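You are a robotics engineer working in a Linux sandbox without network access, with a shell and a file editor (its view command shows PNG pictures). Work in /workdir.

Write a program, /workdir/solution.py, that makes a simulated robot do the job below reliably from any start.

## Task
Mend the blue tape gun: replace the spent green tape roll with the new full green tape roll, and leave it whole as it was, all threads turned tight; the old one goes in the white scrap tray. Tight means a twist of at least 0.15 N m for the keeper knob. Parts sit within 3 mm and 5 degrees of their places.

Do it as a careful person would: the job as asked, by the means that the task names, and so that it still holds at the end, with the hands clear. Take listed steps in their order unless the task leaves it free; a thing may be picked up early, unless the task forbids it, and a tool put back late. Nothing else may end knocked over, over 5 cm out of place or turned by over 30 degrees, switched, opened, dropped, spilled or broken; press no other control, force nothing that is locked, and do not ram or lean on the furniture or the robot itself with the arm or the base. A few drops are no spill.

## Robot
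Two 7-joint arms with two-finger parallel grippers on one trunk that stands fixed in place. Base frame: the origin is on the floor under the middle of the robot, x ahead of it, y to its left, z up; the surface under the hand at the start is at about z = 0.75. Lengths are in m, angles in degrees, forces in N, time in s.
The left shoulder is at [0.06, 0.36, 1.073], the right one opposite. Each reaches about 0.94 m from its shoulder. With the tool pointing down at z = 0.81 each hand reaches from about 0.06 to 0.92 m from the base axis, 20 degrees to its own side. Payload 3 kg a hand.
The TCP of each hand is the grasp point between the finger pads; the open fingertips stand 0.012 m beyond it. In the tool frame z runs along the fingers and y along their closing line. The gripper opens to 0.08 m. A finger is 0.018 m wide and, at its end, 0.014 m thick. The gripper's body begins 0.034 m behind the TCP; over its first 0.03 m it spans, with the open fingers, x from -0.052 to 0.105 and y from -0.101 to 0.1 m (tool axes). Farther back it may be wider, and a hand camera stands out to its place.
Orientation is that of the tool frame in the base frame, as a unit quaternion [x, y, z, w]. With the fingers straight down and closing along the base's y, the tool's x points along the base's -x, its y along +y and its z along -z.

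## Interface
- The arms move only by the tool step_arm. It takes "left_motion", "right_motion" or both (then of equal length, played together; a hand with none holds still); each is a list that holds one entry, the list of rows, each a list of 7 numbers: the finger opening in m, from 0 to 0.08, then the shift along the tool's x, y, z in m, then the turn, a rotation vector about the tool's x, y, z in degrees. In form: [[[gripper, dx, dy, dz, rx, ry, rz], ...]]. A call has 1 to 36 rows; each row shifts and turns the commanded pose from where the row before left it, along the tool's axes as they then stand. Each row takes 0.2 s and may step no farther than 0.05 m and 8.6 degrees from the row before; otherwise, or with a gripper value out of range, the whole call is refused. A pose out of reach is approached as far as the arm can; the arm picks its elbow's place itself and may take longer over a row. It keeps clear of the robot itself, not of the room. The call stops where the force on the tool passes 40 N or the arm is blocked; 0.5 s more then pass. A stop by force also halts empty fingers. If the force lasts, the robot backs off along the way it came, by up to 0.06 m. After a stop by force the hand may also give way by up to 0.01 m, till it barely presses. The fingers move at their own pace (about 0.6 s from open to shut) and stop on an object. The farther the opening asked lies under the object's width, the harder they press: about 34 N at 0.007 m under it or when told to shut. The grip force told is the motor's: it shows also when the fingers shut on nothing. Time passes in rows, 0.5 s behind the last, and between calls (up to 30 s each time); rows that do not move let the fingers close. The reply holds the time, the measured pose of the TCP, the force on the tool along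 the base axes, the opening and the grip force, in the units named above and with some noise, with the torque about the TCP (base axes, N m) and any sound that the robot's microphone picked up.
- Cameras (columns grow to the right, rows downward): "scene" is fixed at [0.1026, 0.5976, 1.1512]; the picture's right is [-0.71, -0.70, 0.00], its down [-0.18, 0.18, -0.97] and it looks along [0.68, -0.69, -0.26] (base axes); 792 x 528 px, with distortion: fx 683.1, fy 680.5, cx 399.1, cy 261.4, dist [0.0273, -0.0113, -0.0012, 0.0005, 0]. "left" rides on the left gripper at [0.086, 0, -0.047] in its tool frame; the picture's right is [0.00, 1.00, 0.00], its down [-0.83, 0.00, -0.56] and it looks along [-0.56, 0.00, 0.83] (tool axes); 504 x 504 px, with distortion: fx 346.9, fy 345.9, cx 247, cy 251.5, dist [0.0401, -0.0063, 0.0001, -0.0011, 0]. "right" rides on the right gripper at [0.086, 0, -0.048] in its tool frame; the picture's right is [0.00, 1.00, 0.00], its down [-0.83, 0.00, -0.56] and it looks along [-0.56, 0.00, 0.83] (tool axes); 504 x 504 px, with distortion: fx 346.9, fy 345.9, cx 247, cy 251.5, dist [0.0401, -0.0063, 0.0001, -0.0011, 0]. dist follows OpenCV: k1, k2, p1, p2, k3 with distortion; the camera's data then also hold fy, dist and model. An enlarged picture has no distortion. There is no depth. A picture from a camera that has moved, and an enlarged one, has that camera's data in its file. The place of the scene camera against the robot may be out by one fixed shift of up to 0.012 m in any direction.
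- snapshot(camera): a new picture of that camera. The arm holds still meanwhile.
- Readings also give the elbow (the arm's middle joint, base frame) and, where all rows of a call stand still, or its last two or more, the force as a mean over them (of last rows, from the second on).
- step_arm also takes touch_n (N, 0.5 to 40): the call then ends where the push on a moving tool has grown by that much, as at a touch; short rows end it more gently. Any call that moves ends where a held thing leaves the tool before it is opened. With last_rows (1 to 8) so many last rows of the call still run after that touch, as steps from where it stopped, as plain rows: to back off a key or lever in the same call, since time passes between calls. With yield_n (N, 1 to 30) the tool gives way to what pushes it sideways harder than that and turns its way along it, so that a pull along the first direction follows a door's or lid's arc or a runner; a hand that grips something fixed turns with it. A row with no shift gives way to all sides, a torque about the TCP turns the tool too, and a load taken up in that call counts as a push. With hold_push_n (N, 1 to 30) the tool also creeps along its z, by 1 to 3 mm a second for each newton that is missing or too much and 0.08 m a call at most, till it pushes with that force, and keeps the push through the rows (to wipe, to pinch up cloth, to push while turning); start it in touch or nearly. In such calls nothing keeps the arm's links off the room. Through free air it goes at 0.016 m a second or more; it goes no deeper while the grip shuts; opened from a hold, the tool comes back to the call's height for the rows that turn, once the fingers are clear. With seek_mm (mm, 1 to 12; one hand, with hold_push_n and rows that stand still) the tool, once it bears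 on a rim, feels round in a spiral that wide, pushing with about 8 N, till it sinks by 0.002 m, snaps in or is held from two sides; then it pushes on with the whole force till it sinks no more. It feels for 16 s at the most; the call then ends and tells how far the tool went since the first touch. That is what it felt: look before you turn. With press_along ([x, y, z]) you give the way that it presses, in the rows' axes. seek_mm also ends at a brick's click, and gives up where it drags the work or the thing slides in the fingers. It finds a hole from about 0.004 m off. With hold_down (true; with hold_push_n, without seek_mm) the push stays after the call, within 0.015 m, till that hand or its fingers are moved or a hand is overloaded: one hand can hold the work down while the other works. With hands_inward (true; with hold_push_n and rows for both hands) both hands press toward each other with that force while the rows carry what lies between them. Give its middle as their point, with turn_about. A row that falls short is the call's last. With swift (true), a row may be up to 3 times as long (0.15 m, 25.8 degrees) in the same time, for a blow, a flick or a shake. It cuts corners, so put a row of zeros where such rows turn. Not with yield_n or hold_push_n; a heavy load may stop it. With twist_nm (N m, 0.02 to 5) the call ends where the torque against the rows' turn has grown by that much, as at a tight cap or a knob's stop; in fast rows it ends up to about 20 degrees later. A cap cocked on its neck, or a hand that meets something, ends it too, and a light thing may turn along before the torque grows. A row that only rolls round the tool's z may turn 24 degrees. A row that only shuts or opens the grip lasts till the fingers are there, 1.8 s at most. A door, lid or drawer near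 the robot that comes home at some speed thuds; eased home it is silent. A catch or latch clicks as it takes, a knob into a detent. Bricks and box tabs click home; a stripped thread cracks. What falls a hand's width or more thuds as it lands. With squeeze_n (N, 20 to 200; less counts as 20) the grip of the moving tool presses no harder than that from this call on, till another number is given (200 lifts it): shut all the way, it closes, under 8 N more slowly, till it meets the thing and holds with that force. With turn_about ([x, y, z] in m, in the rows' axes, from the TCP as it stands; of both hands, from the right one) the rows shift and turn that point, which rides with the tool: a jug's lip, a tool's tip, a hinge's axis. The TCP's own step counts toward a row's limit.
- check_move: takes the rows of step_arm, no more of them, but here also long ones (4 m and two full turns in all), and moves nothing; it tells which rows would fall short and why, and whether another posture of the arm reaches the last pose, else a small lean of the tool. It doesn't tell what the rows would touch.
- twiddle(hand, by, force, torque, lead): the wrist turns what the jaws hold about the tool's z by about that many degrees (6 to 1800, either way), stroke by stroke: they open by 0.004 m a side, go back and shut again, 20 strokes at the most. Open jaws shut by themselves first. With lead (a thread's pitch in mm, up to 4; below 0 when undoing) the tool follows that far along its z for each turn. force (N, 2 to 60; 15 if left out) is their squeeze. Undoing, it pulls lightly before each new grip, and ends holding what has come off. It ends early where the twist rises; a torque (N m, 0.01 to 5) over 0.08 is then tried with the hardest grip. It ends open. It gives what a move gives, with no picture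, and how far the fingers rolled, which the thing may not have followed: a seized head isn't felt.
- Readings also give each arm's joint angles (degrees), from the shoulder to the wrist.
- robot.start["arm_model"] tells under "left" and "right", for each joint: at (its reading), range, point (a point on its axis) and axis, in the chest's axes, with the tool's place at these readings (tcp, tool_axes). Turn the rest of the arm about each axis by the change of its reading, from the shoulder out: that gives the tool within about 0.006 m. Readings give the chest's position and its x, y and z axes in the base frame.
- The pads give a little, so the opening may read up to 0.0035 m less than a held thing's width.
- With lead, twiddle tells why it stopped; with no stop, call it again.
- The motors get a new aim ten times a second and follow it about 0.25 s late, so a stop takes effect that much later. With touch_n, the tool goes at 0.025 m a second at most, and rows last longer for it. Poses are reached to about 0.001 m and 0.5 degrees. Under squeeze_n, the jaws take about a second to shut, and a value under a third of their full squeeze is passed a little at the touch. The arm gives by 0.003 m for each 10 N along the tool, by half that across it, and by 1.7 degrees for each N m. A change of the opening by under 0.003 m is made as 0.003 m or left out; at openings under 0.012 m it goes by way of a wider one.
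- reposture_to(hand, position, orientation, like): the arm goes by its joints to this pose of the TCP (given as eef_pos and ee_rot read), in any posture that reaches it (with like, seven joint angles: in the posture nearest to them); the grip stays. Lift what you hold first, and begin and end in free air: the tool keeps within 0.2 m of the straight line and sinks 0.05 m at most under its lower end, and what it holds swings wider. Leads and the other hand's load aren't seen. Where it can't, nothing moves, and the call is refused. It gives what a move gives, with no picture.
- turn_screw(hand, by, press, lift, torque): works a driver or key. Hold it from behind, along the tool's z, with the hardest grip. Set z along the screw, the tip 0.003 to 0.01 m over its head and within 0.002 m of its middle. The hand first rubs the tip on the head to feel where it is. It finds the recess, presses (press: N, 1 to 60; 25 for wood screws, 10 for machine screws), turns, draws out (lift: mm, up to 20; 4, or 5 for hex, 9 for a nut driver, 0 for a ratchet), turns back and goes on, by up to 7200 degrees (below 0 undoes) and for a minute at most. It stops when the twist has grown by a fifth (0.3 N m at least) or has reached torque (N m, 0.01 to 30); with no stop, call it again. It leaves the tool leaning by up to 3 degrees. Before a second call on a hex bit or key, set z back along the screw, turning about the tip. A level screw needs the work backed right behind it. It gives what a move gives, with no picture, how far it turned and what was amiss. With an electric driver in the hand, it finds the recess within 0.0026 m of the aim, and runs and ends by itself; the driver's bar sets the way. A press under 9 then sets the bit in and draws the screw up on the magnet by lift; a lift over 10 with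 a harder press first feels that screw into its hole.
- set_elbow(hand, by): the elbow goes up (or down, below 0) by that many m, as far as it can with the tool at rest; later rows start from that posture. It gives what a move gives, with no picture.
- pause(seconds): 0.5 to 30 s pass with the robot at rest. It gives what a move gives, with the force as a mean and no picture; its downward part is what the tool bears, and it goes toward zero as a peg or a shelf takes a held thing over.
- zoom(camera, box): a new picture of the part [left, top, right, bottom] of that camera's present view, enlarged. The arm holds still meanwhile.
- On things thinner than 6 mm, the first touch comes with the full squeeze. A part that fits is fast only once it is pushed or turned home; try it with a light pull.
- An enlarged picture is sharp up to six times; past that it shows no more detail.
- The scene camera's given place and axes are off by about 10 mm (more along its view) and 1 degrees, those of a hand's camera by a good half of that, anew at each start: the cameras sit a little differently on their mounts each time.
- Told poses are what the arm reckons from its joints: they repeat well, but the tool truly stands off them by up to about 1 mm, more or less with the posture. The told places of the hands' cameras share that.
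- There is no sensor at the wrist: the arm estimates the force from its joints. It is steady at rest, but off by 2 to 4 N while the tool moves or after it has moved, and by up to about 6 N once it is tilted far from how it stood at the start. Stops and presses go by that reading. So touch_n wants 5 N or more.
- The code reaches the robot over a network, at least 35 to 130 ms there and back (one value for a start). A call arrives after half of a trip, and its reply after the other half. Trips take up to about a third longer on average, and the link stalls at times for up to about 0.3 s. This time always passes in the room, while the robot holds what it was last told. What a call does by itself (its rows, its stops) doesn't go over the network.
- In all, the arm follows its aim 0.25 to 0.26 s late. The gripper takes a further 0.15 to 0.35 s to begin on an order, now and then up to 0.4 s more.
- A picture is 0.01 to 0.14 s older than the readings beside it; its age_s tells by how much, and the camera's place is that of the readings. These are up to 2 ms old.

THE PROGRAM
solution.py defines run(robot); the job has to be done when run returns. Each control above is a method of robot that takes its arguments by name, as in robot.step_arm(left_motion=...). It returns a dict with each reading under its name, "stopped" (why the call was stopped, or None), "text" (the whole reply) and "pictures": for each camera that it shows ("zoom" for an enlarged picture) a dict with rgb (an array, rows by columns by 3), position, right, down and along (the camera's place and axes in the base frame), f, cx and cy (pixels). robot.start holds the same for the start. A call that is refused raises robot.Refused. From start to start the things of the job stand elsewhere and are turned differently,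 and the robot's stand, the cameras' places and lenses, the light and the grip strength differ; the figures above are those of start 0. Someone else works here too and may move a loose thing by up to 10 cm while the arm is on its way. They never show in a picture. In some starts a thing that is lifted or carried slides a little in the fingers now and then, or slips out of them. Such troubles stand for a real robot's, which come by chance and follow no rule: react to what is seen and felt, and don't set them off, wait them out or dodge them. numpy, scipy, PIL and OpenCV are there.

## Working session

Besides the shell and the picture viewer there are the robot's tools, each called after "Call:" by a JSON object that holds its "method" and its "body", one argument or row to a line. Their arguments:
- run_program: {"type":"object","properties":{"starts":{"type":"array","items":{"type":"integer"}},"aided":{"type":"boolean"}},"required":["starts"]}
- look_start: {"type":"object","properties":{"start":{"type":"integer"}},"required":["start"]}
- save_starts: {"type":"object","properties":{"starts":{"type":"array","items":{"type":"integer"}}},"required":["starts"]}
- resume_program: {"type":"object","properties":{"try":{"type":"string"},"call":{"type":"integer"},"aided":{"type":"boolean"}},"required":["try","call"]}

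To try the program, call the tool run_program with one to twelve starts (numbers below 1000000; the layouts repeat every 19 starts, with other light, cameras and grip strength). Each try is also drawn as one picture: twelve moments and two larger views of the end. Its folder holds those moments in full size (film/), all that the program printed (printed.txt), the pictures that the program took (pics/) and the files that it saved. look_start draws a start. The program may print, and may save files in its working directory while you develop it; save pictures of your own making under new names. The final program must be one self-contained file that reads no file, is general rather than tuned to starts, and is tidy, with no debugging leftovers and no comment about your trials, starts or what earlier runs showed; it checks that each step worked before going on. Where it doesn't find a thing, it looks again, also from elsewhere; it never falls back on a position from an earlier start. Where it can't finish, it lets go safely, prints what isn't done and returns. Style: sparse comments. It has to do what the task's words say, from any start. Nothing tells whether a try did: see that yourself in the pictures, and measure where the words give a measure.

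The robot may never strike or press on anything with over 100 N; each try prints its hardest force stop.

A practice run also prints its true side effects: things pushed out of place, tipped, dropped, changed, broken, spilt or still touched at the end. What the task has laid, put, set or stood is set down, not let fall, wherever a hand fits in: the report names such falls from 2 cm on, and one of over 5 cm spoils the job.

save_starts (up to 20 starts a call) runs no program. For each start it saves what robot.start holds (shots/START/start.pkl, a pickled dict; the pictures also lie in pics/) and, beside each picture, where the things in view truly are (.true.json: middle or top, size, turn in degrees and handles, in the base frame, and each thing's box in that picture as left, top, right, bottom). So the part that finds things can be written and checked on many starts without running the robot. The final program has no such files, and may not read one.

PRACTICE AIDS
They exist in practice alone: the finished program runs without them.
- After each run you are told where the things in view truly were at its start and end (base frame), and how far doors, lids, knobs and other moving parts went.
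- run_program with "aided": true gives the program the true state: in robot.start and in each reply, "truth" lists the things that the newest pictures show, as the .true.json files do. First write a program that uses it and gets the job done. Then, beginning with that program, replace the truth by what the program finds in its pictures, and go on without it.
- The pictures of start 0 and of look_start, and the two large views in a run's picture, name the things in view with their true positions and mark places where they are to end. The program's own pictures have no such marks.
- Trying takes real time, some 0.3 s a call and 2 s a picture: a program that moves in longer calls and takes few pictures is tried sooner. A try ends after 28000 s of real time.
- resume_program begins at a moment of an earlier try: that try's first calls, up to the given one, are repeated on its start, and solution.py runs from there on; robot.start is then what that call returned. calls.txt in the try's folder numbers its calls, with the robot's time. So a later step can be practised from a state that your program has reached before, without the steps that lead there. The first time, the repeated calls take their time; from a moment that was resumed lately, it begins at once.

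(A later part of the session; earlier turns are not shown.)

View /workdir/view/a.png

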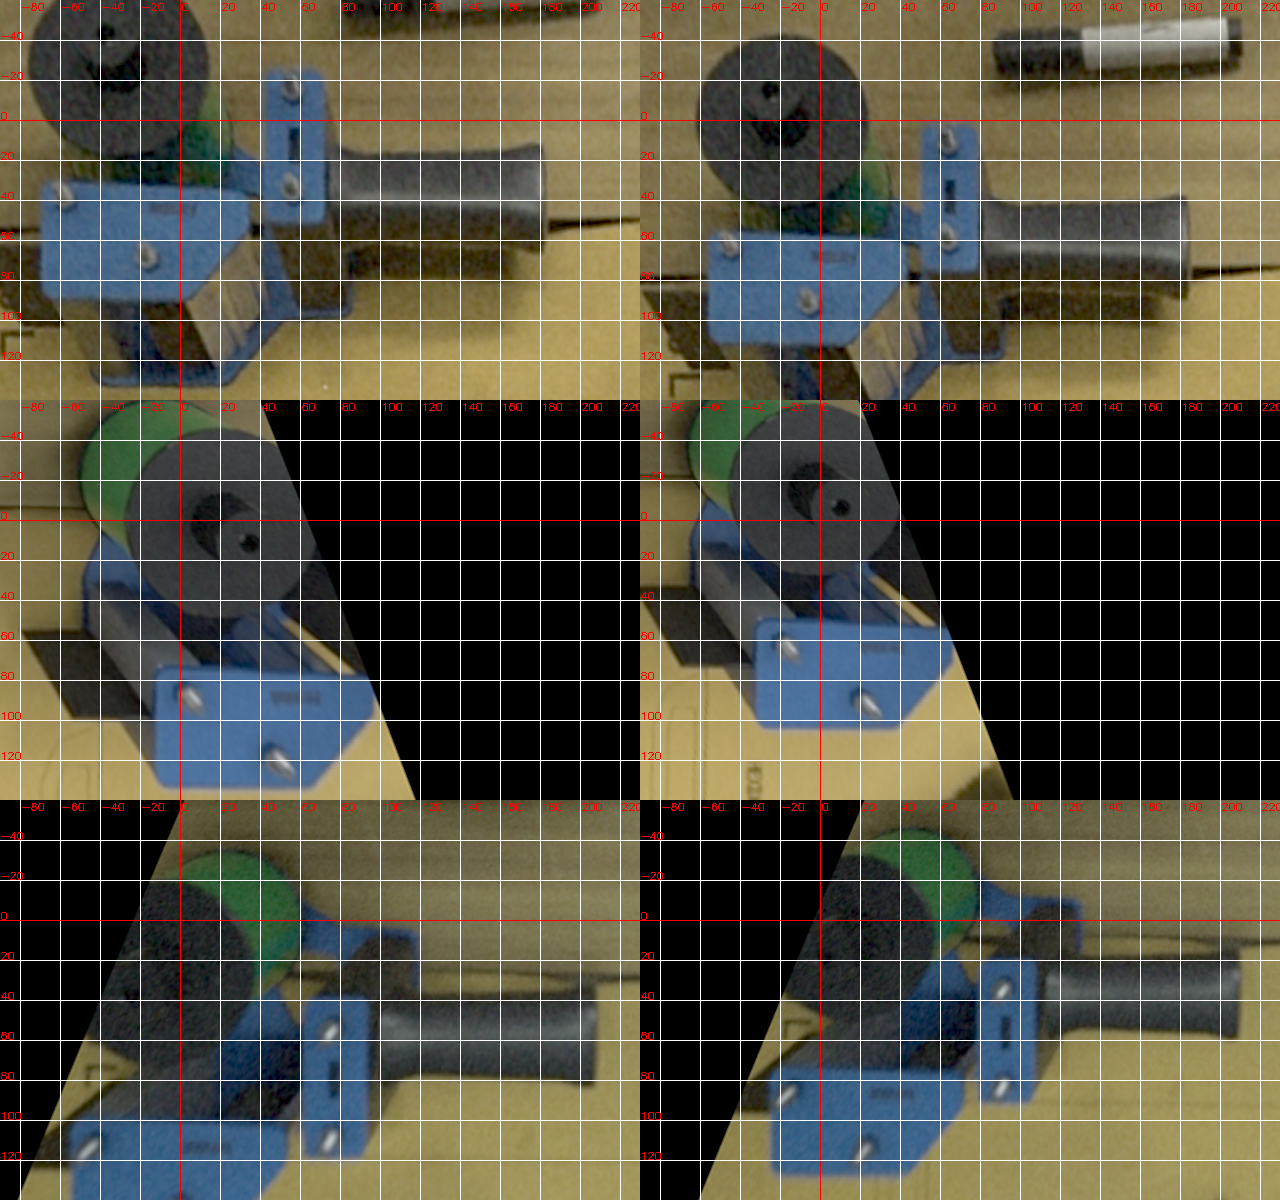

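```bash
mkdir -p /workdir/src && cd /workdir && cat > src/motion0.py <<'E'
import numpy as np, cv2, json
from scipy.spatial.transform import Rotation as Rot

TABLE = 0.75
DOWN = Rot.from_quat([0, 1, 0, 0])
SHOULDER = {"left": np.array([0.06, 0.36]), "right": np.array([0.06, -0.36])}
UP = np.array([0.0, 0.0, 1.0])

def at(xy, z):
    return np.array([xy[0], xy[1], z], float)

def heading(deg):
    return np.array([np.cos(np.radians(deg)), np.sin(np.radians(deg))])

def bearing(v):
    return np.degrees(np.arctan2(v[1], v[0]))

def wrap(deg, about=0.0, period=360.0):
    return (deg - about + period / 2) % period - period / 2 + about

def attitude(yaw, lean):
    return Rot.from_rotvec(at(lean, 0), degrees=True) * Rot.from_euler("z", yaw, degrees=True) * DOWN

class Arm:
    def __init__(self, robot, side):
        self.robot, self.side = robot, side
        self.note(robot.start)
        self.grip = self.gap
        self.sync()

    def note(self, reply):
        s = self.side
        self.reply = reply
        self.pos = np.array(reply[s + "_eef_pos"], float)
        self.rot = Rot.from_quat(reply[s + "_ee_rot"])
        self.force = np.array(reply.get(s + "_mean force", reply[s + "_contact_force"]), float)
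        self.gap, self.squeeze = reply[s + "_finger_gap"], reply[s + "_finger_force"]
        self.joints = reply[s + "_joint angles"]
        return reply

    def sync(self):
        z = self.rot.apply(UP)
        axis = np.cross(-UP, z)
        lean = np.degrees(np.arctan2(np.linalg.norm(axis), -z[2])) * axis / max(np.linalg.norm(axis), 1e-9)
        level = Rot.from_rotvec(-lean, degrees=True) * self.rot
        j = self.joints
        rough = j[0] + j[2] - j[6] if self.side == "right" else j[6] - j[0] - j[2]
        self.aim, self.lean = self.pos.copy(), lean[:2]
        self.yaw = wrap(bearing(-level.apply([1, 0, 0])), rough)

    def play(self, rows, **options):
        for i in range(0, len(rows), 36):
            part = [[float(v) for v in row] for row in rows[i:i + 36]]
            reply = self.note(self.robot.step_arm(**{self.side + "_motion": [part]}, **options))
            if reply["stopped"] or "out of reach" in reply["text"] or "hold_push_n" in options:
                print('   !!', reply['stopped'], [l for l in reply['text'].split('\n') if ':' not in l or not l.startswith(('left_','right_','chest','t:'))])
                self.sync()
                return False
        return True

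    def move(self, pos=None, yaw=None, lean=None, grip=None, speed=0.24, rest=0, **options):
        pos = self.aim if pos is None else np.array(pos, float)
        yaw = self.yaw if yaw is None else yaw
        lean = self.lean if lean is None else np.array(lean, float)
        self.grip = self.grip if grip is None else grip
        turn = abs(yaw - self.yaw) + np.linalg.norm(lean - self.lean)
        n = max(np.linalg.norm(pos - self.aim) / (0.2 * speed), turn / 8.4)
        steps = np.ones(max(1, int(np.ceil(n))))
        if n > 2:
            steps = np.r_[1 / 3, 2 / 3, steps[1:], 2 / 3, 1 / 3]
        p0, r0, rows = self.aim, attitude(self.yaw, self.lean), []
        for s in np.cumsum(steps) / steps.sum():
            p = self.aim + s * (pos - self.aim)
            r = attitude(self.yaw + s * (yaw - self.yaw), self.lean + s * (lean - self.lean))
            rows.append([self.grip, *r0.inv().apply(p - p0), *(r0.inv() * r).as_rotvec(degrees=True)])
            p0, r0 = p, r
        self.aim, self.yaw, self.lean = pos, yaw, lean
        ok = self.play(rows + [[self.grip, 0, 0, 0, 0, 0, 0]] * rest, **options)
        print(self.side[0], 'mv', np.round(pos,4), round(yaw), 'err', np.round((self.pos-pos)*1e3,1), 'rot', np.round((self.rot*attitude(yaw,lean).inv()).as_rotvec(degrees=True),1), 'F', self.force, self.gap, self.squeeze, 'j', np.round(self.joints).astype(int), self.reply['t'])
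        return ok

    def jaws(self, grip, **options):
        self.grip = grip
        self.play([[grip, 0, 0, 0, 0, 0, 0]] * 3, **options)
        print(self.side[0], 'jaws', grip, self.pos, 'F', self.force, self.gap, self.squeeze, self.reply['t'])

    def reach_lean(self, xy):
        out = np.array(xy[:2]) - SHOULDER[self.side]
        far = np.linalg.norm(out)
        return np.clip((far - 0.775) / 0.0032, 0, 24) * np.array([out[1], -out[0]]) / far
E
cat > src/aided0.py <<'E'
TRUTH = {}
N = [0]
def grab(r):
    for t in r.get('truth') or []:
        if 'centre' in t: TRUTH[t['name']] = t
def shot(arm, tag):
    r = arm.note(arm.robot.snapshot(camera=arm.side)); grab(r)
    p = r['pictures'][arm.side]
    N[0] += 1
    name = f'd{N[0]:03d}_{tag}'
    cv2.imwrite(name+'.png', p['rgb'][..., ::-1])
    json.dump({'cam': {k: (v.tolist() if hasattr(v,'tolist') else v) for k, v in p.items() if k != 'rgb'}, 'side': arm.side, 'pos': arm.pos.tolist(), 'rot': arm.rot.as_quat().tolist(), 'gap': arm.gap, 'truth': {k:v for k,v in TRUTH.items() if k in (KNOB,GUN,OLD,NEW,TRAY)}}, open(name+'.json','w'))
    print('  shot', name, ' | '.join(f"{n.split()[0]} {TRUTH[n]['centre']} {TRUTH[n].get('yaw')} {TRUTH[n].get('tilt')}" for n in (KNOB,GUN,OLD,NEW) if n in TRUTH))
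KNOB, GUN, OLD, NEW, TRAY = 'keeper knob','blue tape gun','spent green tape roll','full green tape roll','white scrap tray'
def T(n): return np.array(TRUTH[n]['centre'][:2])
def twiddle(arm, **kw):
    r = arm.note(arm.robot.twiddle(hand=arm.side, **kw)); arm.sync()
    print('  twiddle', kw, arm.pos, round(arm.yaw), arm.lean.round(1), arm.force, arm.gap, arm.squeeze, r['t'], [l for l in r['text'].split('\n') if not l.startswith(('left_','right_','chest','t:'))])
    return r
def run(robot):
    grab(robot.start)
    L, R = Arm(robot,'left'), Arm(robot,'right')
    R.move([0.45,-0.24,1.10],0); shot(R,'survey')
    L.move([0.55,0.24,1.10],0); shot(L,'survey')
    hub = T(KNOB)
    stage = hub + [-0.2, 0.07]
    c = T(NEW); out = c-SHOULDER['left']; out/=np.linalg.norm(out)
    yaw = bearing(out)-90
    g = c-0.044*out; lean = L.reach_lean(g)
    L.move(at(c-0.08*out,0.92),yaw,lean,grip=0.05); shot(L,'new_hi')
    c = T(NEW); g = c-0.044*out
    L.move(at(g,0.85)); shot(L,'new_lo')
    L.move(at(g,0.791),speed=0.1); L.jaws(0); shot(L,'new_held')
    L.move(at(g,0.83),speed=0.1); shot(L,'new_held')
    L.move(at(stage-0.044*out,0.83),lean=[0,0]); shot(L,'new_held')
    L.move(at(stage-0.044*out,0.80),speed=0.1)
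    L.move(at(stage-0.044*out,0.78),touch_n=5); L.jaws(0.04)
    L.move(L.aim+[0,0,0.12]); shot(L,'new_set')
    a = TRUTH[GUN]['yaw']+90
    h = hub+0.048*heading(a)+0.165*heading(a+90)
    lean = L.reach_lean(h)
    L.move(at(h,0.95),a-90,lean,grip=0.08); shot(L,'gun_hi')
    hub=T(KNOB); a = TRUTH[GUN]['yaw']+90
    h = hub+0.048*heading(a)+0.165*heading(a+90)
    L.move(at(h,0.86),a-90); shot(L,'gun_lo')
    L.move(at(h,0.788),speed=0.1); L.jaws(0); shot(L,'gun_held')
    hub=T(KNOB)
    R.move(at(hub,0.97),0); shot(R,'knob')
    R.move(at(hub,0.97),150); shot(R,'knob')
    R.move(at(hub,0.865),150); shot(R,'knob')
    R.move(at(hub+[-0.03,-0.03],0.90),75); shot(R,'knob')
    R.move(at(hub,0.865),0,grip=0.046); shot(R,'knob')
    R.move(at(hub,0.829),speed=0.1); shot(R,'knob')
    for i in range(5):
        r = twiddle(R, by=-1800, force=20, lead=-1.25)
        if R.squeeze>3: break
    shot(R,'knob_off')
    R.grip=0.0
    R.move(R.aim+[0,0,0.02],speed=0.05); shot(R,'knob_held')
    park = hub+[-0.14,-0.06]
    R.move(at(park,0.86),90,[0,0]); shot(R,'knob_held')
    R.move(at(park,0.775)); R.move(at(park,0.76),touch_n=5); R.jaws(0.05)
    R.move(at(park,0.88)); shot(R,'knob_set')
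    c=T(OLD); g=c-0.040*heading(a)
    R.move(at(c+[0,0.02],0.90),a+90,grip=0.02); shot(R,'old_hi')
    R.move(at(g,0.85)); shot(R,'old_lo')
    R.move(at(g,0.805),speed=0.1); R.jaws(0); shot(R,'old_held')
    R.move(at(g,0.885),speed=0.05); shot(R,'old_held')
    t=T(TRAY)-0.040*heading(a)
    R.move(at(t,0.885)); shot(R,'old_held')
    R.move(at(t,0.803)); R.move(at(t,0.785),touch_n=5); R.jaws(0.02)
    R.move(at(t,0.95)); shot(R,'old_set')
    R.move(at(hub,0.88),grip=0.04); shot(R,'hub')
    c=T(NEW)
    R.move(at(c,0.90)); shot(R,'new_hi')
    g=T(NEW)-0.0443*heading(a)
    R.move(at(g,0.84)); shot(R,'new_lo')
    R.move(at(g,0.792),speed=0.1); R.jaws(0); shot(R,'new_held')
    R.move(at(g,0.885)); shot(R,'new_held')
    off=T(NEW)-R.pos[:2]
    R.move(at(hub-off,0.885)); shot(R,'new_held')
    for z in (0.85,0.835,0.82,0.81,0.80):
        ok=R.move(at(hub-off,z),touch_n=12,rest=2)
        if not ok: break
    shot(R,'new_on')
    R.jaws(0.03); R.move(R.aim+[0,0,0.05]); 
    R.move(at(hub,0.88),grip=0.05); shot(R,'new_seated')
    R.move(at(T(KNOB),0.88)); shot(R,'park_hi')
    R.move(at(T(KNOB),0.81)); shot(R,'park_lo')
    R.move(at(T(KNOB),0.767),speed=0.1); R.jaws(0); shot(R,'knob_held')
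    R.move(R.aim+[0,0,0.09]); shot(R,'knob_held')
    off=T(KNOB)-R.pos[:2]
    R.move(at(hub-off,0.857)); shot(R,'knob_held')
    R.move(at(hub-off,0.83),touch_n=5,rest=2); shot(R,'knob_on')
    for i in range(5):
        r = twiddle(R, by=1800, force=20, lead=1.25, torque=0.3)
        shot(R,'knob_turned')
        if r['stopped']: break
    R.grip=0.05
    R.move(R.aim+[0,0,0.1]); shot(R,'end')
    L.jaws(0.08); L.move(L.aim+[0,0,0.15]); shot(L,'end')
E
cat src/motion0.py src/aided0.py > solution.py
```

```text
(no output)
```

Call:
{"method": "run_program", "body": {
  "starts": [1,9,16],
  "aided": true
}}

```text
start 1: the program crashed; ended at 2 s after 2 calls; force stops 0; side effects: none; picture: runs/006_start1/film.png
truly, at the start (base frame, m): blue tape gun middle [0.793, -0.078, 0.792], turned -84.0 degrees; full green tape roll middle [0.898, 0.238, 0.774], turned -100.0 degrees; keeper knob middle [0.762, -0.149, 0.822], turned -84.0 degrees; spent green tape roll middle [0.762, -0.149, 0.787], turned -84.0 degrees; white scrap tray top [0.714, -0.323, 0.754], turned -98.0 degrees; ball of used tape middle [0.678, 0.135, 0.762], turned 10.0 degrees; ball of used tape middle [0.652, 0.285, 0.762], turned -90.0 degrees; ball of used tape middle [0.732, 0.225, 0.762], turned -40.0 degrees; marker pen middle [0.665, 0.02, 0.759], turned -86.0 degrees; empty tape core middle [0.688, 0.39, 0.774], turned -50.0 degrees; white scrap tray middle [0.714, -0.323, 0.767], turned -98.0 degrees
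truly, at the end (base frame, m): blue tape gun middle [0.793, -0.078, 0.792], turned -84.0 degrees; full green tape roll middle [0.898, 0.238, 0.774], turned -100.0 degrees; keeper knob middle [0.762, -0.149, 0.822], turned -84.0 degrees; spent green tape roll middle [0.762, -0.149, 0.787], turned -84.0 degrees; white scrap tray top [0.714, -0.323, 0.754], turned -98.0 degrees; ball of used tape middle [0.678, 0.135, 0.762], turned 10.0 degrees; ball of used tape middle [0.652, 0.285, 0.762], turned -90.0 degrees; ball of used tape middle [0.732, 0.225, 0.762], turned -40.0 degrees; marker pen middle [0.665, 0.02, 0.759], turned -86.0 degrees; empty tape core middle [0.688, 0.39, 0.774], turned -50.0 degrees; white scrap tray middle [0.714, -0.323, 0.767], turned -98.0 degrees
r mv [ 0.45 -0.24  1.1 ] 0 err [ 0.5 -0.3 -0.1] rot [0. 0. 0.] F [-1.2 -0.2 -0.7] 0.0799 0.1 j [  4 -26  11 140   6  66  12] 1.8
Traceback (most recent call last):
  File "solution.py", line 113, in run
    R.move([0.45,-0.24,1.10],0); shot(R,'survey')
                                 ~~~~^^^^^^^^^^^^
  File "solution.py", line 97, in shot
    r = arm.note(arm.robot.snapshot(camera=arm.side)); grab(r)
  File "solution.py", line 34, in note
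    self.pos = np.array(reply[s + "_eef_pos"], float)
                        ~~~~~^^^^^^^^^^^^^^^^
KeyError: 'right_eef_pos'

start 9: the program crashed; ended at 2 s after 2 calls; force stops 0; side effects: none; picture: runs/006_start9/film.png
truly, at the start (base frame, m): blue tape gun middle [0.8, -0.116, 0.792], turned -94.0 degrees; full green tape roll middle [0.857, 0.193, 0.774], turned -118.0 degrees; keeper knob middle [0.758, -0.181, 0.822], turned -94.0 degrees; spent green tape roll middle [0.758, -0.181, 0.787], turned -94.0 degrees; white scrap tray top [0.731, -0.406, 0.754], turned -83.0 degrees; ball of used tape middle [0.678, 0.085, 0.762], turned 10.0 degrees; ball of used tape middle [0.652, 0.235, 0.762], turned -90.0 degrees; ball of used tape middle [0.732, 0.175, 0.762], turned -40.0 degrees; marker pen middle [0.665, -0.03, 0.759], turned -86.0 degrees; empty tape core middle [0.688, 0.34, 0.774], turned -50.0 degrees; white scrap tray middle [0.731, -0.406, 0.767], turned -83.0 degrees
truly, at the end (base frame, m): blue tape gun middle [0.8, -0.116, 0.792], turned -94.0 degrees; full green tape roll middle [0.857, 0.193, 0.774], turned -118.0 degrees; keeper knob middle [0.758, -0.181, 0.822], turned -94.0 degrees; spent green tape roll middle [0.758, -0.181, 0.787], turned -94.0 degrees; white scrap tray top [0.731, -0.406, 0.754], turned -83.0 degrees; ball of used tape middle [0.678, 0.085, 0.762], turned 10.0 degrees; ball of used tape middle [0.652, 0.235, 0.762], turned -90.0 degrees; ball of used tape middle [0.732, 0.175, 0.762], turned -40.0 degrees; marker pen middle [0.665, -0.03, 0.759], turned -86.0 degrees; empty tape core middle [0.688, 0.34, 0.774], turned -50.0 degrees
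r mv [ 0.45 -0.24  1.1 ] 0 err [-0.2  0.1  0.5] rot [-0.1  0.  -0. ] F [ 0.9 -1.5 -1.2] 0.0799 0.1 j [  8 -26   9 141   4  65  14] 2.0
Traceback (most recent call last):
  File "solution.py", line 113, in run
    R.move([0.45,-0.24,1.10],0); shot(R,'survey')
                                 ~~~~^^^^^^^^^^^^
  File "solution.py", line 97, in shot
    r = arm.note(arm.robot.snapshot(camera=arm.side)); grab(r)
  File "solution.py", line 34, in note
    self.pos = np.array(reply[s + "_eef_pos"], float)
                        ~~~~~^^^^^^^^^^^^^^^^
KeyError: 'right_eef_pos'

start 16: the program crashed; ended at 2 s after 2 calls; force stops 0; side effects: none; picture: runs/006_start16/film.png
truly, at the start (base frame, m): blue tape gun middle [0.651, -0.186, 0.792], turned -85.0 degrees; full green tape roll middle [0.774, 0.111, 0.774], turned -158.0 degrees; keeper knob middle [0.62, -0.257, 0.822], turned -85.0 degrees; spent green tape roll middle [0.62, -0.257, 0.787], turned -85.0 degrees; white scrap tray top [0.542, -0.458, 0.754], turned -73.0 degrees; white scrap tray middle [0.542, -0.458, 0.767], turned -73.0 degrees; ball of used tape middle [0.528, 0.035, 0.762], turned 10.0 degrees; ball of used tape middle [0.582, 0.125, 0.762], turned -40.0 degrees; marker pen middle [0.515, -0.08, 0.759], turned -86.0 degrees; ball of used tape middle [0.502, 0.185, 0.762], turned -90.0 degrees; empty tape core middle [0.538, 0.29, 0.774], turned -50.0 degrees; tape gun middle [0.881, -0.121, 0.78], turned -48.0 degrees
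truly, at the end (base frame, m): blue tape gun middle [0.651, -0.186, 0.792], turned -85.0 degrees; full green tape roll middle [0.774, 0.111, 0.774], turned -158.0 degrees; keeper knob middle [0.62, -0.257, 0.822], turned -85.0 degrees; spent green tape roll middle [0.62, -0.257, 0.787], turned -85.0 degrees; white scrap tray top [0.542, -0.458, 0.754], turned -73.0 degrees; ball of used tape middle [0.528, 0.035, 0.762], turned 10.0 degrees; ball of used tape middle [0.582, 0.125, 0.762], turned -40.0 degrees; marker pen middle [0.515, -0.08, 0.759], turned -86.0 degrees; ball of used tape middle [0.502, 0.185, 0.762], turned -90.0 degrees; empty tape core middle [0.538, 0.29, 0.774], turned -50.0 degrees; white scrap tray middle [0.542, -0.458, 0.767], turned -73.0 degrees; tape gun middle [0.881, -0.121, 0.78], turned -48.0 degrees
r mv [ 0.45 -0.24  1.1 ] 0 err [-0.5  0.1  0.2] rot [ 0.   0.  -0.1] F [-1.  -1.9  1. ] 0.0799 0.1 j [ -1 -27  17 140   8  66  10] 2.2
Traceback (most recent call last):
  File "solution.py", line 113, in run
    R.move([0.45,-0.24,1.10],0); shot(R,'survey')
                                 ~~~~^^^^^^^^^^^^
  File "solution.py", line 97, in shot
    r = arm.note(arm.robot.snapshot(camera=arm.side)); grab(r)
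  File "solution.py", line 34, in note
    self.pos = np.array(reply[s + "_eef_pos"], float)
                        ~~~~~^^^^^^^^^^^^^^^^
KeyError: 'right_eef_pos'
```

```bash
cd /workdir; ls runs; cat runs/006_start1/printed.txt | cut -c1-260
```

```text
002_start2
003_start2
004_start2
005_start2
006_start1
006_start16
006_start9
r mv [ 0.45 -0.24  1.1 ] 0 err [ 0.5 -0.3 -0.1] rot [0. 0. 0.] F [-1.2 -0.2 -0.7] 0.0799 0.1 j [  4 -26  11 140   6  66  12] 1.8
Traceback (most recent call last):
  File "solution.py", line 113, in run
    R.move([0.45,-0.24,1.10],0); shot(R,'survey')
                                 ~~~~^^^^^^^^^^^^
  File "solution.py", line 97, in shot
    r = arm.note(arm.robot.snapshot(camera=arm.side)); grab(r)
  File "solution.py", line 34, in note
    self.pos = np.array(reply[s + "_eef_pos"], float)
                        ~~~~~^^^^^^^^^^^^^^^^
KeyError: 'right_eef_pos'
```

```bash
cd /workdir && sed -i 's/r = arm.note(arm.robot.snapshot(camera=arm.side)); grab(r)/r = arm.robot.snapshot(camera=arm.side); grab(r)/' src/aided0.py && cat > src/log0.py <<'E'
import builtins
def print(*a):
    with open('log.txt','a') as f: builtins.print(*a, file=f)
E
cat src/log0.py src/motion0.py src/aided0.py > solution.py
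```

```text
(no output)
```

Call:
{"method": "run_program", "body": {
  "starts": [1,9,16],
  "aided": true
}}

```text
start 1: the program ran to its end; ended at 336 s after 107 calls; force stops 3, the hardest at 50 N; side effects: none; picture: runs/007_start1/film.png
truly, at the start (base frame, m): blue tape gun middle [0.793, -0.078, 0.792], turned -84.0 degrees; full green tape roll middle [0.898, 0.238, 0.774], turned -100.0 degrees; keeper knob middle [0.762, -0.149, 0.822], turned -84.0 degrees; spent green tape roll middle [0.762, -0.149, 0.787], turned -84.0 degrees; white scrap tray top [0.714, -0.323, 0.754], turned -98.0 degrees; ball of used tape middle [0.678, 0.135, 0.762], turned 10.0 degrees; ball of used tape middle [0.652, 0.285, 0.762], turned -90.0 degrees; ball of used tape middle [0.732, 0.225, 0.762], turned -40.0 degrees; marker pen middle [0.665, 0.02, 0.759], turned -86.0 degrees; empty tape core middle [0.688, 0.39, 0.774], turned -50.0 degrees; white scrap tray middle [0.714, -0.323, 0.767], turned -98.0 degrees
truly, at the end (base frame, m): blue tape gun middle [0.804, -0.102, 0.792], turned -74.0 degrees; full green tape roll middle [0.561, -0.079, 0.774], turned -100.0 degrees; keeper knob middle [0.786, -0.177, 0.829], turned 105.0 degrees; spent green tape roll middle [0.716, -0.325, 0.778], turned -77.0 degrees; white scrap tray top [0.717, -0.326, 0.754], turned -98.0 degrees; marker pen middle [0.665, 0.02, 0.759], turned -86.0 degrees; ball of used tape middle [0.678, 0.135, 0.762], turned 10.0 degrees; white scrap tray middle [0.717, -0.326, 0.767], turned -98.0 degrees; tape middle [0.994, -0.263, 0.774], turned to 0.0 degrees (shut 0.0, open 75.0); tape middle [0.999, -0.251, 0.774], turned to 0.0 degrees (shut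 0.0, open 75.0); tape middle [0.993, -0.276, 0.774], turned to 0.0 degrees (shut 0.0, open 75.0); tape gun middle [1.031, -0.021, 0.78], turned -48.0 degrees; tape middle [1.015, -0.132, 0.781], turned to 0.0 degrees (shut 0.0, open 75.0); tape middle [1.013, -0.12, 0.781], turned to 0.0 degrees (shut 0.0, open 75.0); tape middle [1.02, -0.143, 0.782], turned to 0.0 degrees (shut 0.0, open 75.0); ball of used tape middle [0.732, 0.225, 0.762], turned -40.0 degrees
truly, parts that move: tape gun guide turns from 0 (shut) to 45 (open) degrees: -0 at the start, -0 to -0 on the way, -0 at the end; tape gun roller turns from 0 (shut) to 360 (open) degrees: -0 at the start, -0 to -0 on the way, -0 at the end; tape turns from 0 (shut) to 75 (open) degrees: 0 at the start, 0 to 0 on the way, 0 at the end; tape turns from 0 (shut) to 75 (open) degrees: 0 at the start, 0 to 0 on the way, 0 at the end; tape turns from 0 (shut) to 75 (open) degrees: 0 at the start, 0 to 0 on the way, 0 at the end; tape gun brake nut turns from 0 (shut) to 180 (open) degrees: 0 at the start, 0 to 0 on the way, 0 at the end; tape gun hub turns from 0 (shut) to 360 (open) degrees: -0 at the start, -0 to -0 on the way, -0 at the end; tape turns from 0 (shut) to 75 (open) degrees: 0 at the start, 0 to 0 on the way, 0 at the end

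start 9: the program ran to its end; ended at 479 s after 115 calls; force stops 0; side effects: none; picture: runs/007_start9/film.png
truly, at the start (base frame, m): blue tape gun middle [0.8, -0.116, 0.792], turned -94.0 degrees; full green tape roll middle [0.857, 0.193, 0.774], turned -118.0 degrees; keeper knob middle [0.758, -0.181, 0.822], turned -94.0 degrees; spent green tape roll middle [0.758, -0.181, 0.787], turned -94.0 degrees; white scrap tray top [0.731, -0.406, 0.754], turned -83.0 degrees; ball of used tape middle [0.678, 0.085, 0.762], turned 10.0 degrees; ball of used tape middle [0.652, 0.235, 0.762], turned -90.0 degrees; ball of used tape middle [0.732, 0.175, 0.762], turned -40.0 degrees; marker pen middle [0.665, -0.03, 0.759], turned -86.0 degrees; empty tape core middle [0.688, 0.34, 0.774], turned -50.0 degrees; white scrap tray middle [0.731, -0.406, 0.767], turned -83.0 degrees
truly, at the end (base frame, m): blue tape gun middle [0.802, -0.117, 0.792], turned -94.0 degrees; full green tape roll middle [0.759, -0.181, 0.787], turned -119.0 degrees; keeper knob middle [0.76, -0.182, 0.822], turned -24.0 degrees; spent green tape roll middle [0.73, -0.408, 0.778], turned -100.0 degrees; white scrap tray top [0.732, -0.406, 0.754], turned -83.0 degrees; marker pen middle [0.665, -0.03, 0.759], turned -86.0 degrees; ball of used tape middle [0.678, 0.085, 0.762], turned 10.0 degrees; tape gun middle [1.031, -0.071, 0.78], turned -48.0 degrees; ball of used tape middle [0.732, 0.175, 0.762], turned -40.0 degrees; tape middle [1.02, -0.147, 0.781], turned to 0.0 degrees (shut 0.0, open 75.0); white scrap tray middle [0.732, -0.406, 0.767], turned -83.0 degrees; tape middle [1.015, -0.158, 0.781], turned to 0.0 degrees (shut 0.0, open 75.0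); tape middle [1.027, -0.137, 0.781], turned to 0.0 degrees (shut 0.0, open 75.0); tape middle [1.013, -0.17, 0.781], turned to 0.0 degrees (shut 0.0, open 75.0); tape middle [1.015, -0.182, 0.781], turned to 0.0 degrees (shut 0.0, open 75.0); tape middle [1.02, -0.193, 0.782], turned to 0.0 degrees (shut 0.0, open 75.0)
truly, parts that move: tape gun guide turns from 0 (shut) to 45 (open) degrees: -0 at the start, -0 to -0 on the way, -0 at the end; tape gun roller turns from 0 (shut) to 360 (open) degrees: -0 at the start, -0 to -0 on the way, -0 at the end; tape gun brake nut turns from 0 (shut) to 180 (open) degrees: 0 at the start, 0 to 0 on the way, 0 at the end; tape gun hub turns from 0 (shut) to 360 (open) degrees: -0 at the start, -0 to -0 on the way, -0 at the end; tape gun wiper turns from 0 (shut) to 22 (open) degrees: 0 at the start, 0 to 0 on the way, 0 at the end; tape turns from 0 (shut) to 75 (open) degrees: 0 at the start, 0 to 0 on the way, 0 at the end; tape turns from 0 (shut) to 75 (open) degrees: 0 at the start, 0 to 0 on the way, 0 at the end; tape turns from 0 (shut) to 75 (open) degrees: 0 at the start, 0 to 0 on the way, 0 at the end

start 16: the program ran to its end; ended at 321 s after 111 calls; force stops 1, the hardest at 40 N; side effects: none; picture: runs/007_start16/film.png
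truly, at the start (base frame, m): blue tape gun middle [0.651, -0.186, 0.792], turned -85.0 degrees; full green tape roll middle [0.774, 0.111, 0.774], turned -158.0 degrees; keeper knob middle [0.62, -0.257, 0.822], turned -85.0 degrees; spent green tape roll middle [0.62, -0.257, 0.787], turned -85.0 degrees; white scrap tray top [0.542, -0.458, 0.754], turned -73.0 degrees; white scrap tray middle [0.542, -0.458, 0.767], turned -73.0 degrees; ball of used tape middle [0.528, 0.035, 0.762], turned 10.0 degrees; ball of used tape middle [0.582, 0.125, 0.762], turned -40.0 degrees; marker pen middle [0.515, -0.08, 0.759], turned -86.0 degrees; ball of used tape middle [0.502, 0.185, 0.762], turned -90.0 degrees; empty tape core middle [0.538, 0.29, 0.774], turned -50.0 degrees; tape gun middle [0.881, -0.121, 0.78], turned -48.0 degrees
truly, at the end (base frame, m): blue tape gun middle [0.65, -0.236, 0.792], turned -64.0 degrees; full green tape roll middle [0.419, -0.186, 0.774], turned -157.0 degrees; keeper knob middle [0.596, -0.277, 0.791], turned 55.0 degrees; spent green tape roll middle [0.541, -0.458, 0.778], turned -69.0 degrees; white scrap tray top [0.543, -0.458, 0.754], turned -73.0 degrees; white scrap tray middle [0.543, -0.458, 0.767], turned -73.0 degrees; tape middle [0.849, -0.352, 0.774], turned to 0.0 degrees (shut 0.0, open 75.0); tape middle [0.857, -0.342, 0.774], turned to 0.0 degrees (shut 0.0, open 75.0); tape middle [0.865, -0.232, 0.781], turned to 0.0 degrees (shut 0.0, open 75.0); tape middle [0.87, -0.243, 0.782], turned to 0.0 degrees (shut 0.0, open 75.0); tape middle [0.863, -0.22, 0.781], turned to 0.0 degrees (shut 0.0, open 75.0); tape middle [0.865, -0.208, 0.781], turned to 0.0 degrees (shut 0.0, open 75.0); tape middle [0.87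, -0.197, 0.781], turned to 0.0 degrees (shut 0.0, open 75.0); spare tape roll middle [0.888, -0.374, 0.774], turned -90.0 degrees; tape middle [0.877, -0.187, 0.781], turned to 0.0 degrees (shut 0.0, open 75.0); marker pen middle [0.515, -0.08, 0.759], turned -86.0 degrees
truly, parts that move: tape gun guide turns from 0 (shut) to 45 (open) degrees: -0 at the start, -0 to -0 on the way, -0 at the end; tape turns from 0 (shut) to 75 (open) degrees: 0 at the start, 0 to 0 on the way, 0 at the end; tape gun roller turns from 0 (shut) to 360 (open) degrees: -0 at the start, -0 to -0 on the way, -0 at the end; tape gun brake nut turns from 0 (shut) to 180 (open) degrees: 0 at the start, 0 to 0 on the way, 0 at the end; tape turns from 0 (shut) to 75 (open) degrees: 0 at the start, 0 to 0 on the way, 0 at the end; tape turns from 0 (shut) to 75 (open) degrees: 0 at the start, 0 to 0 on the way, 0 at the end; tape turns from 0 (shut) to 75 (open) degrees: 0 at the start, 0 to 0 on the way, 0 at the end; tape gun hub turns from 0 (shut) to 360 (open) degrees: -0 at the start, -0 to -0 on the way, -0 at the end
```

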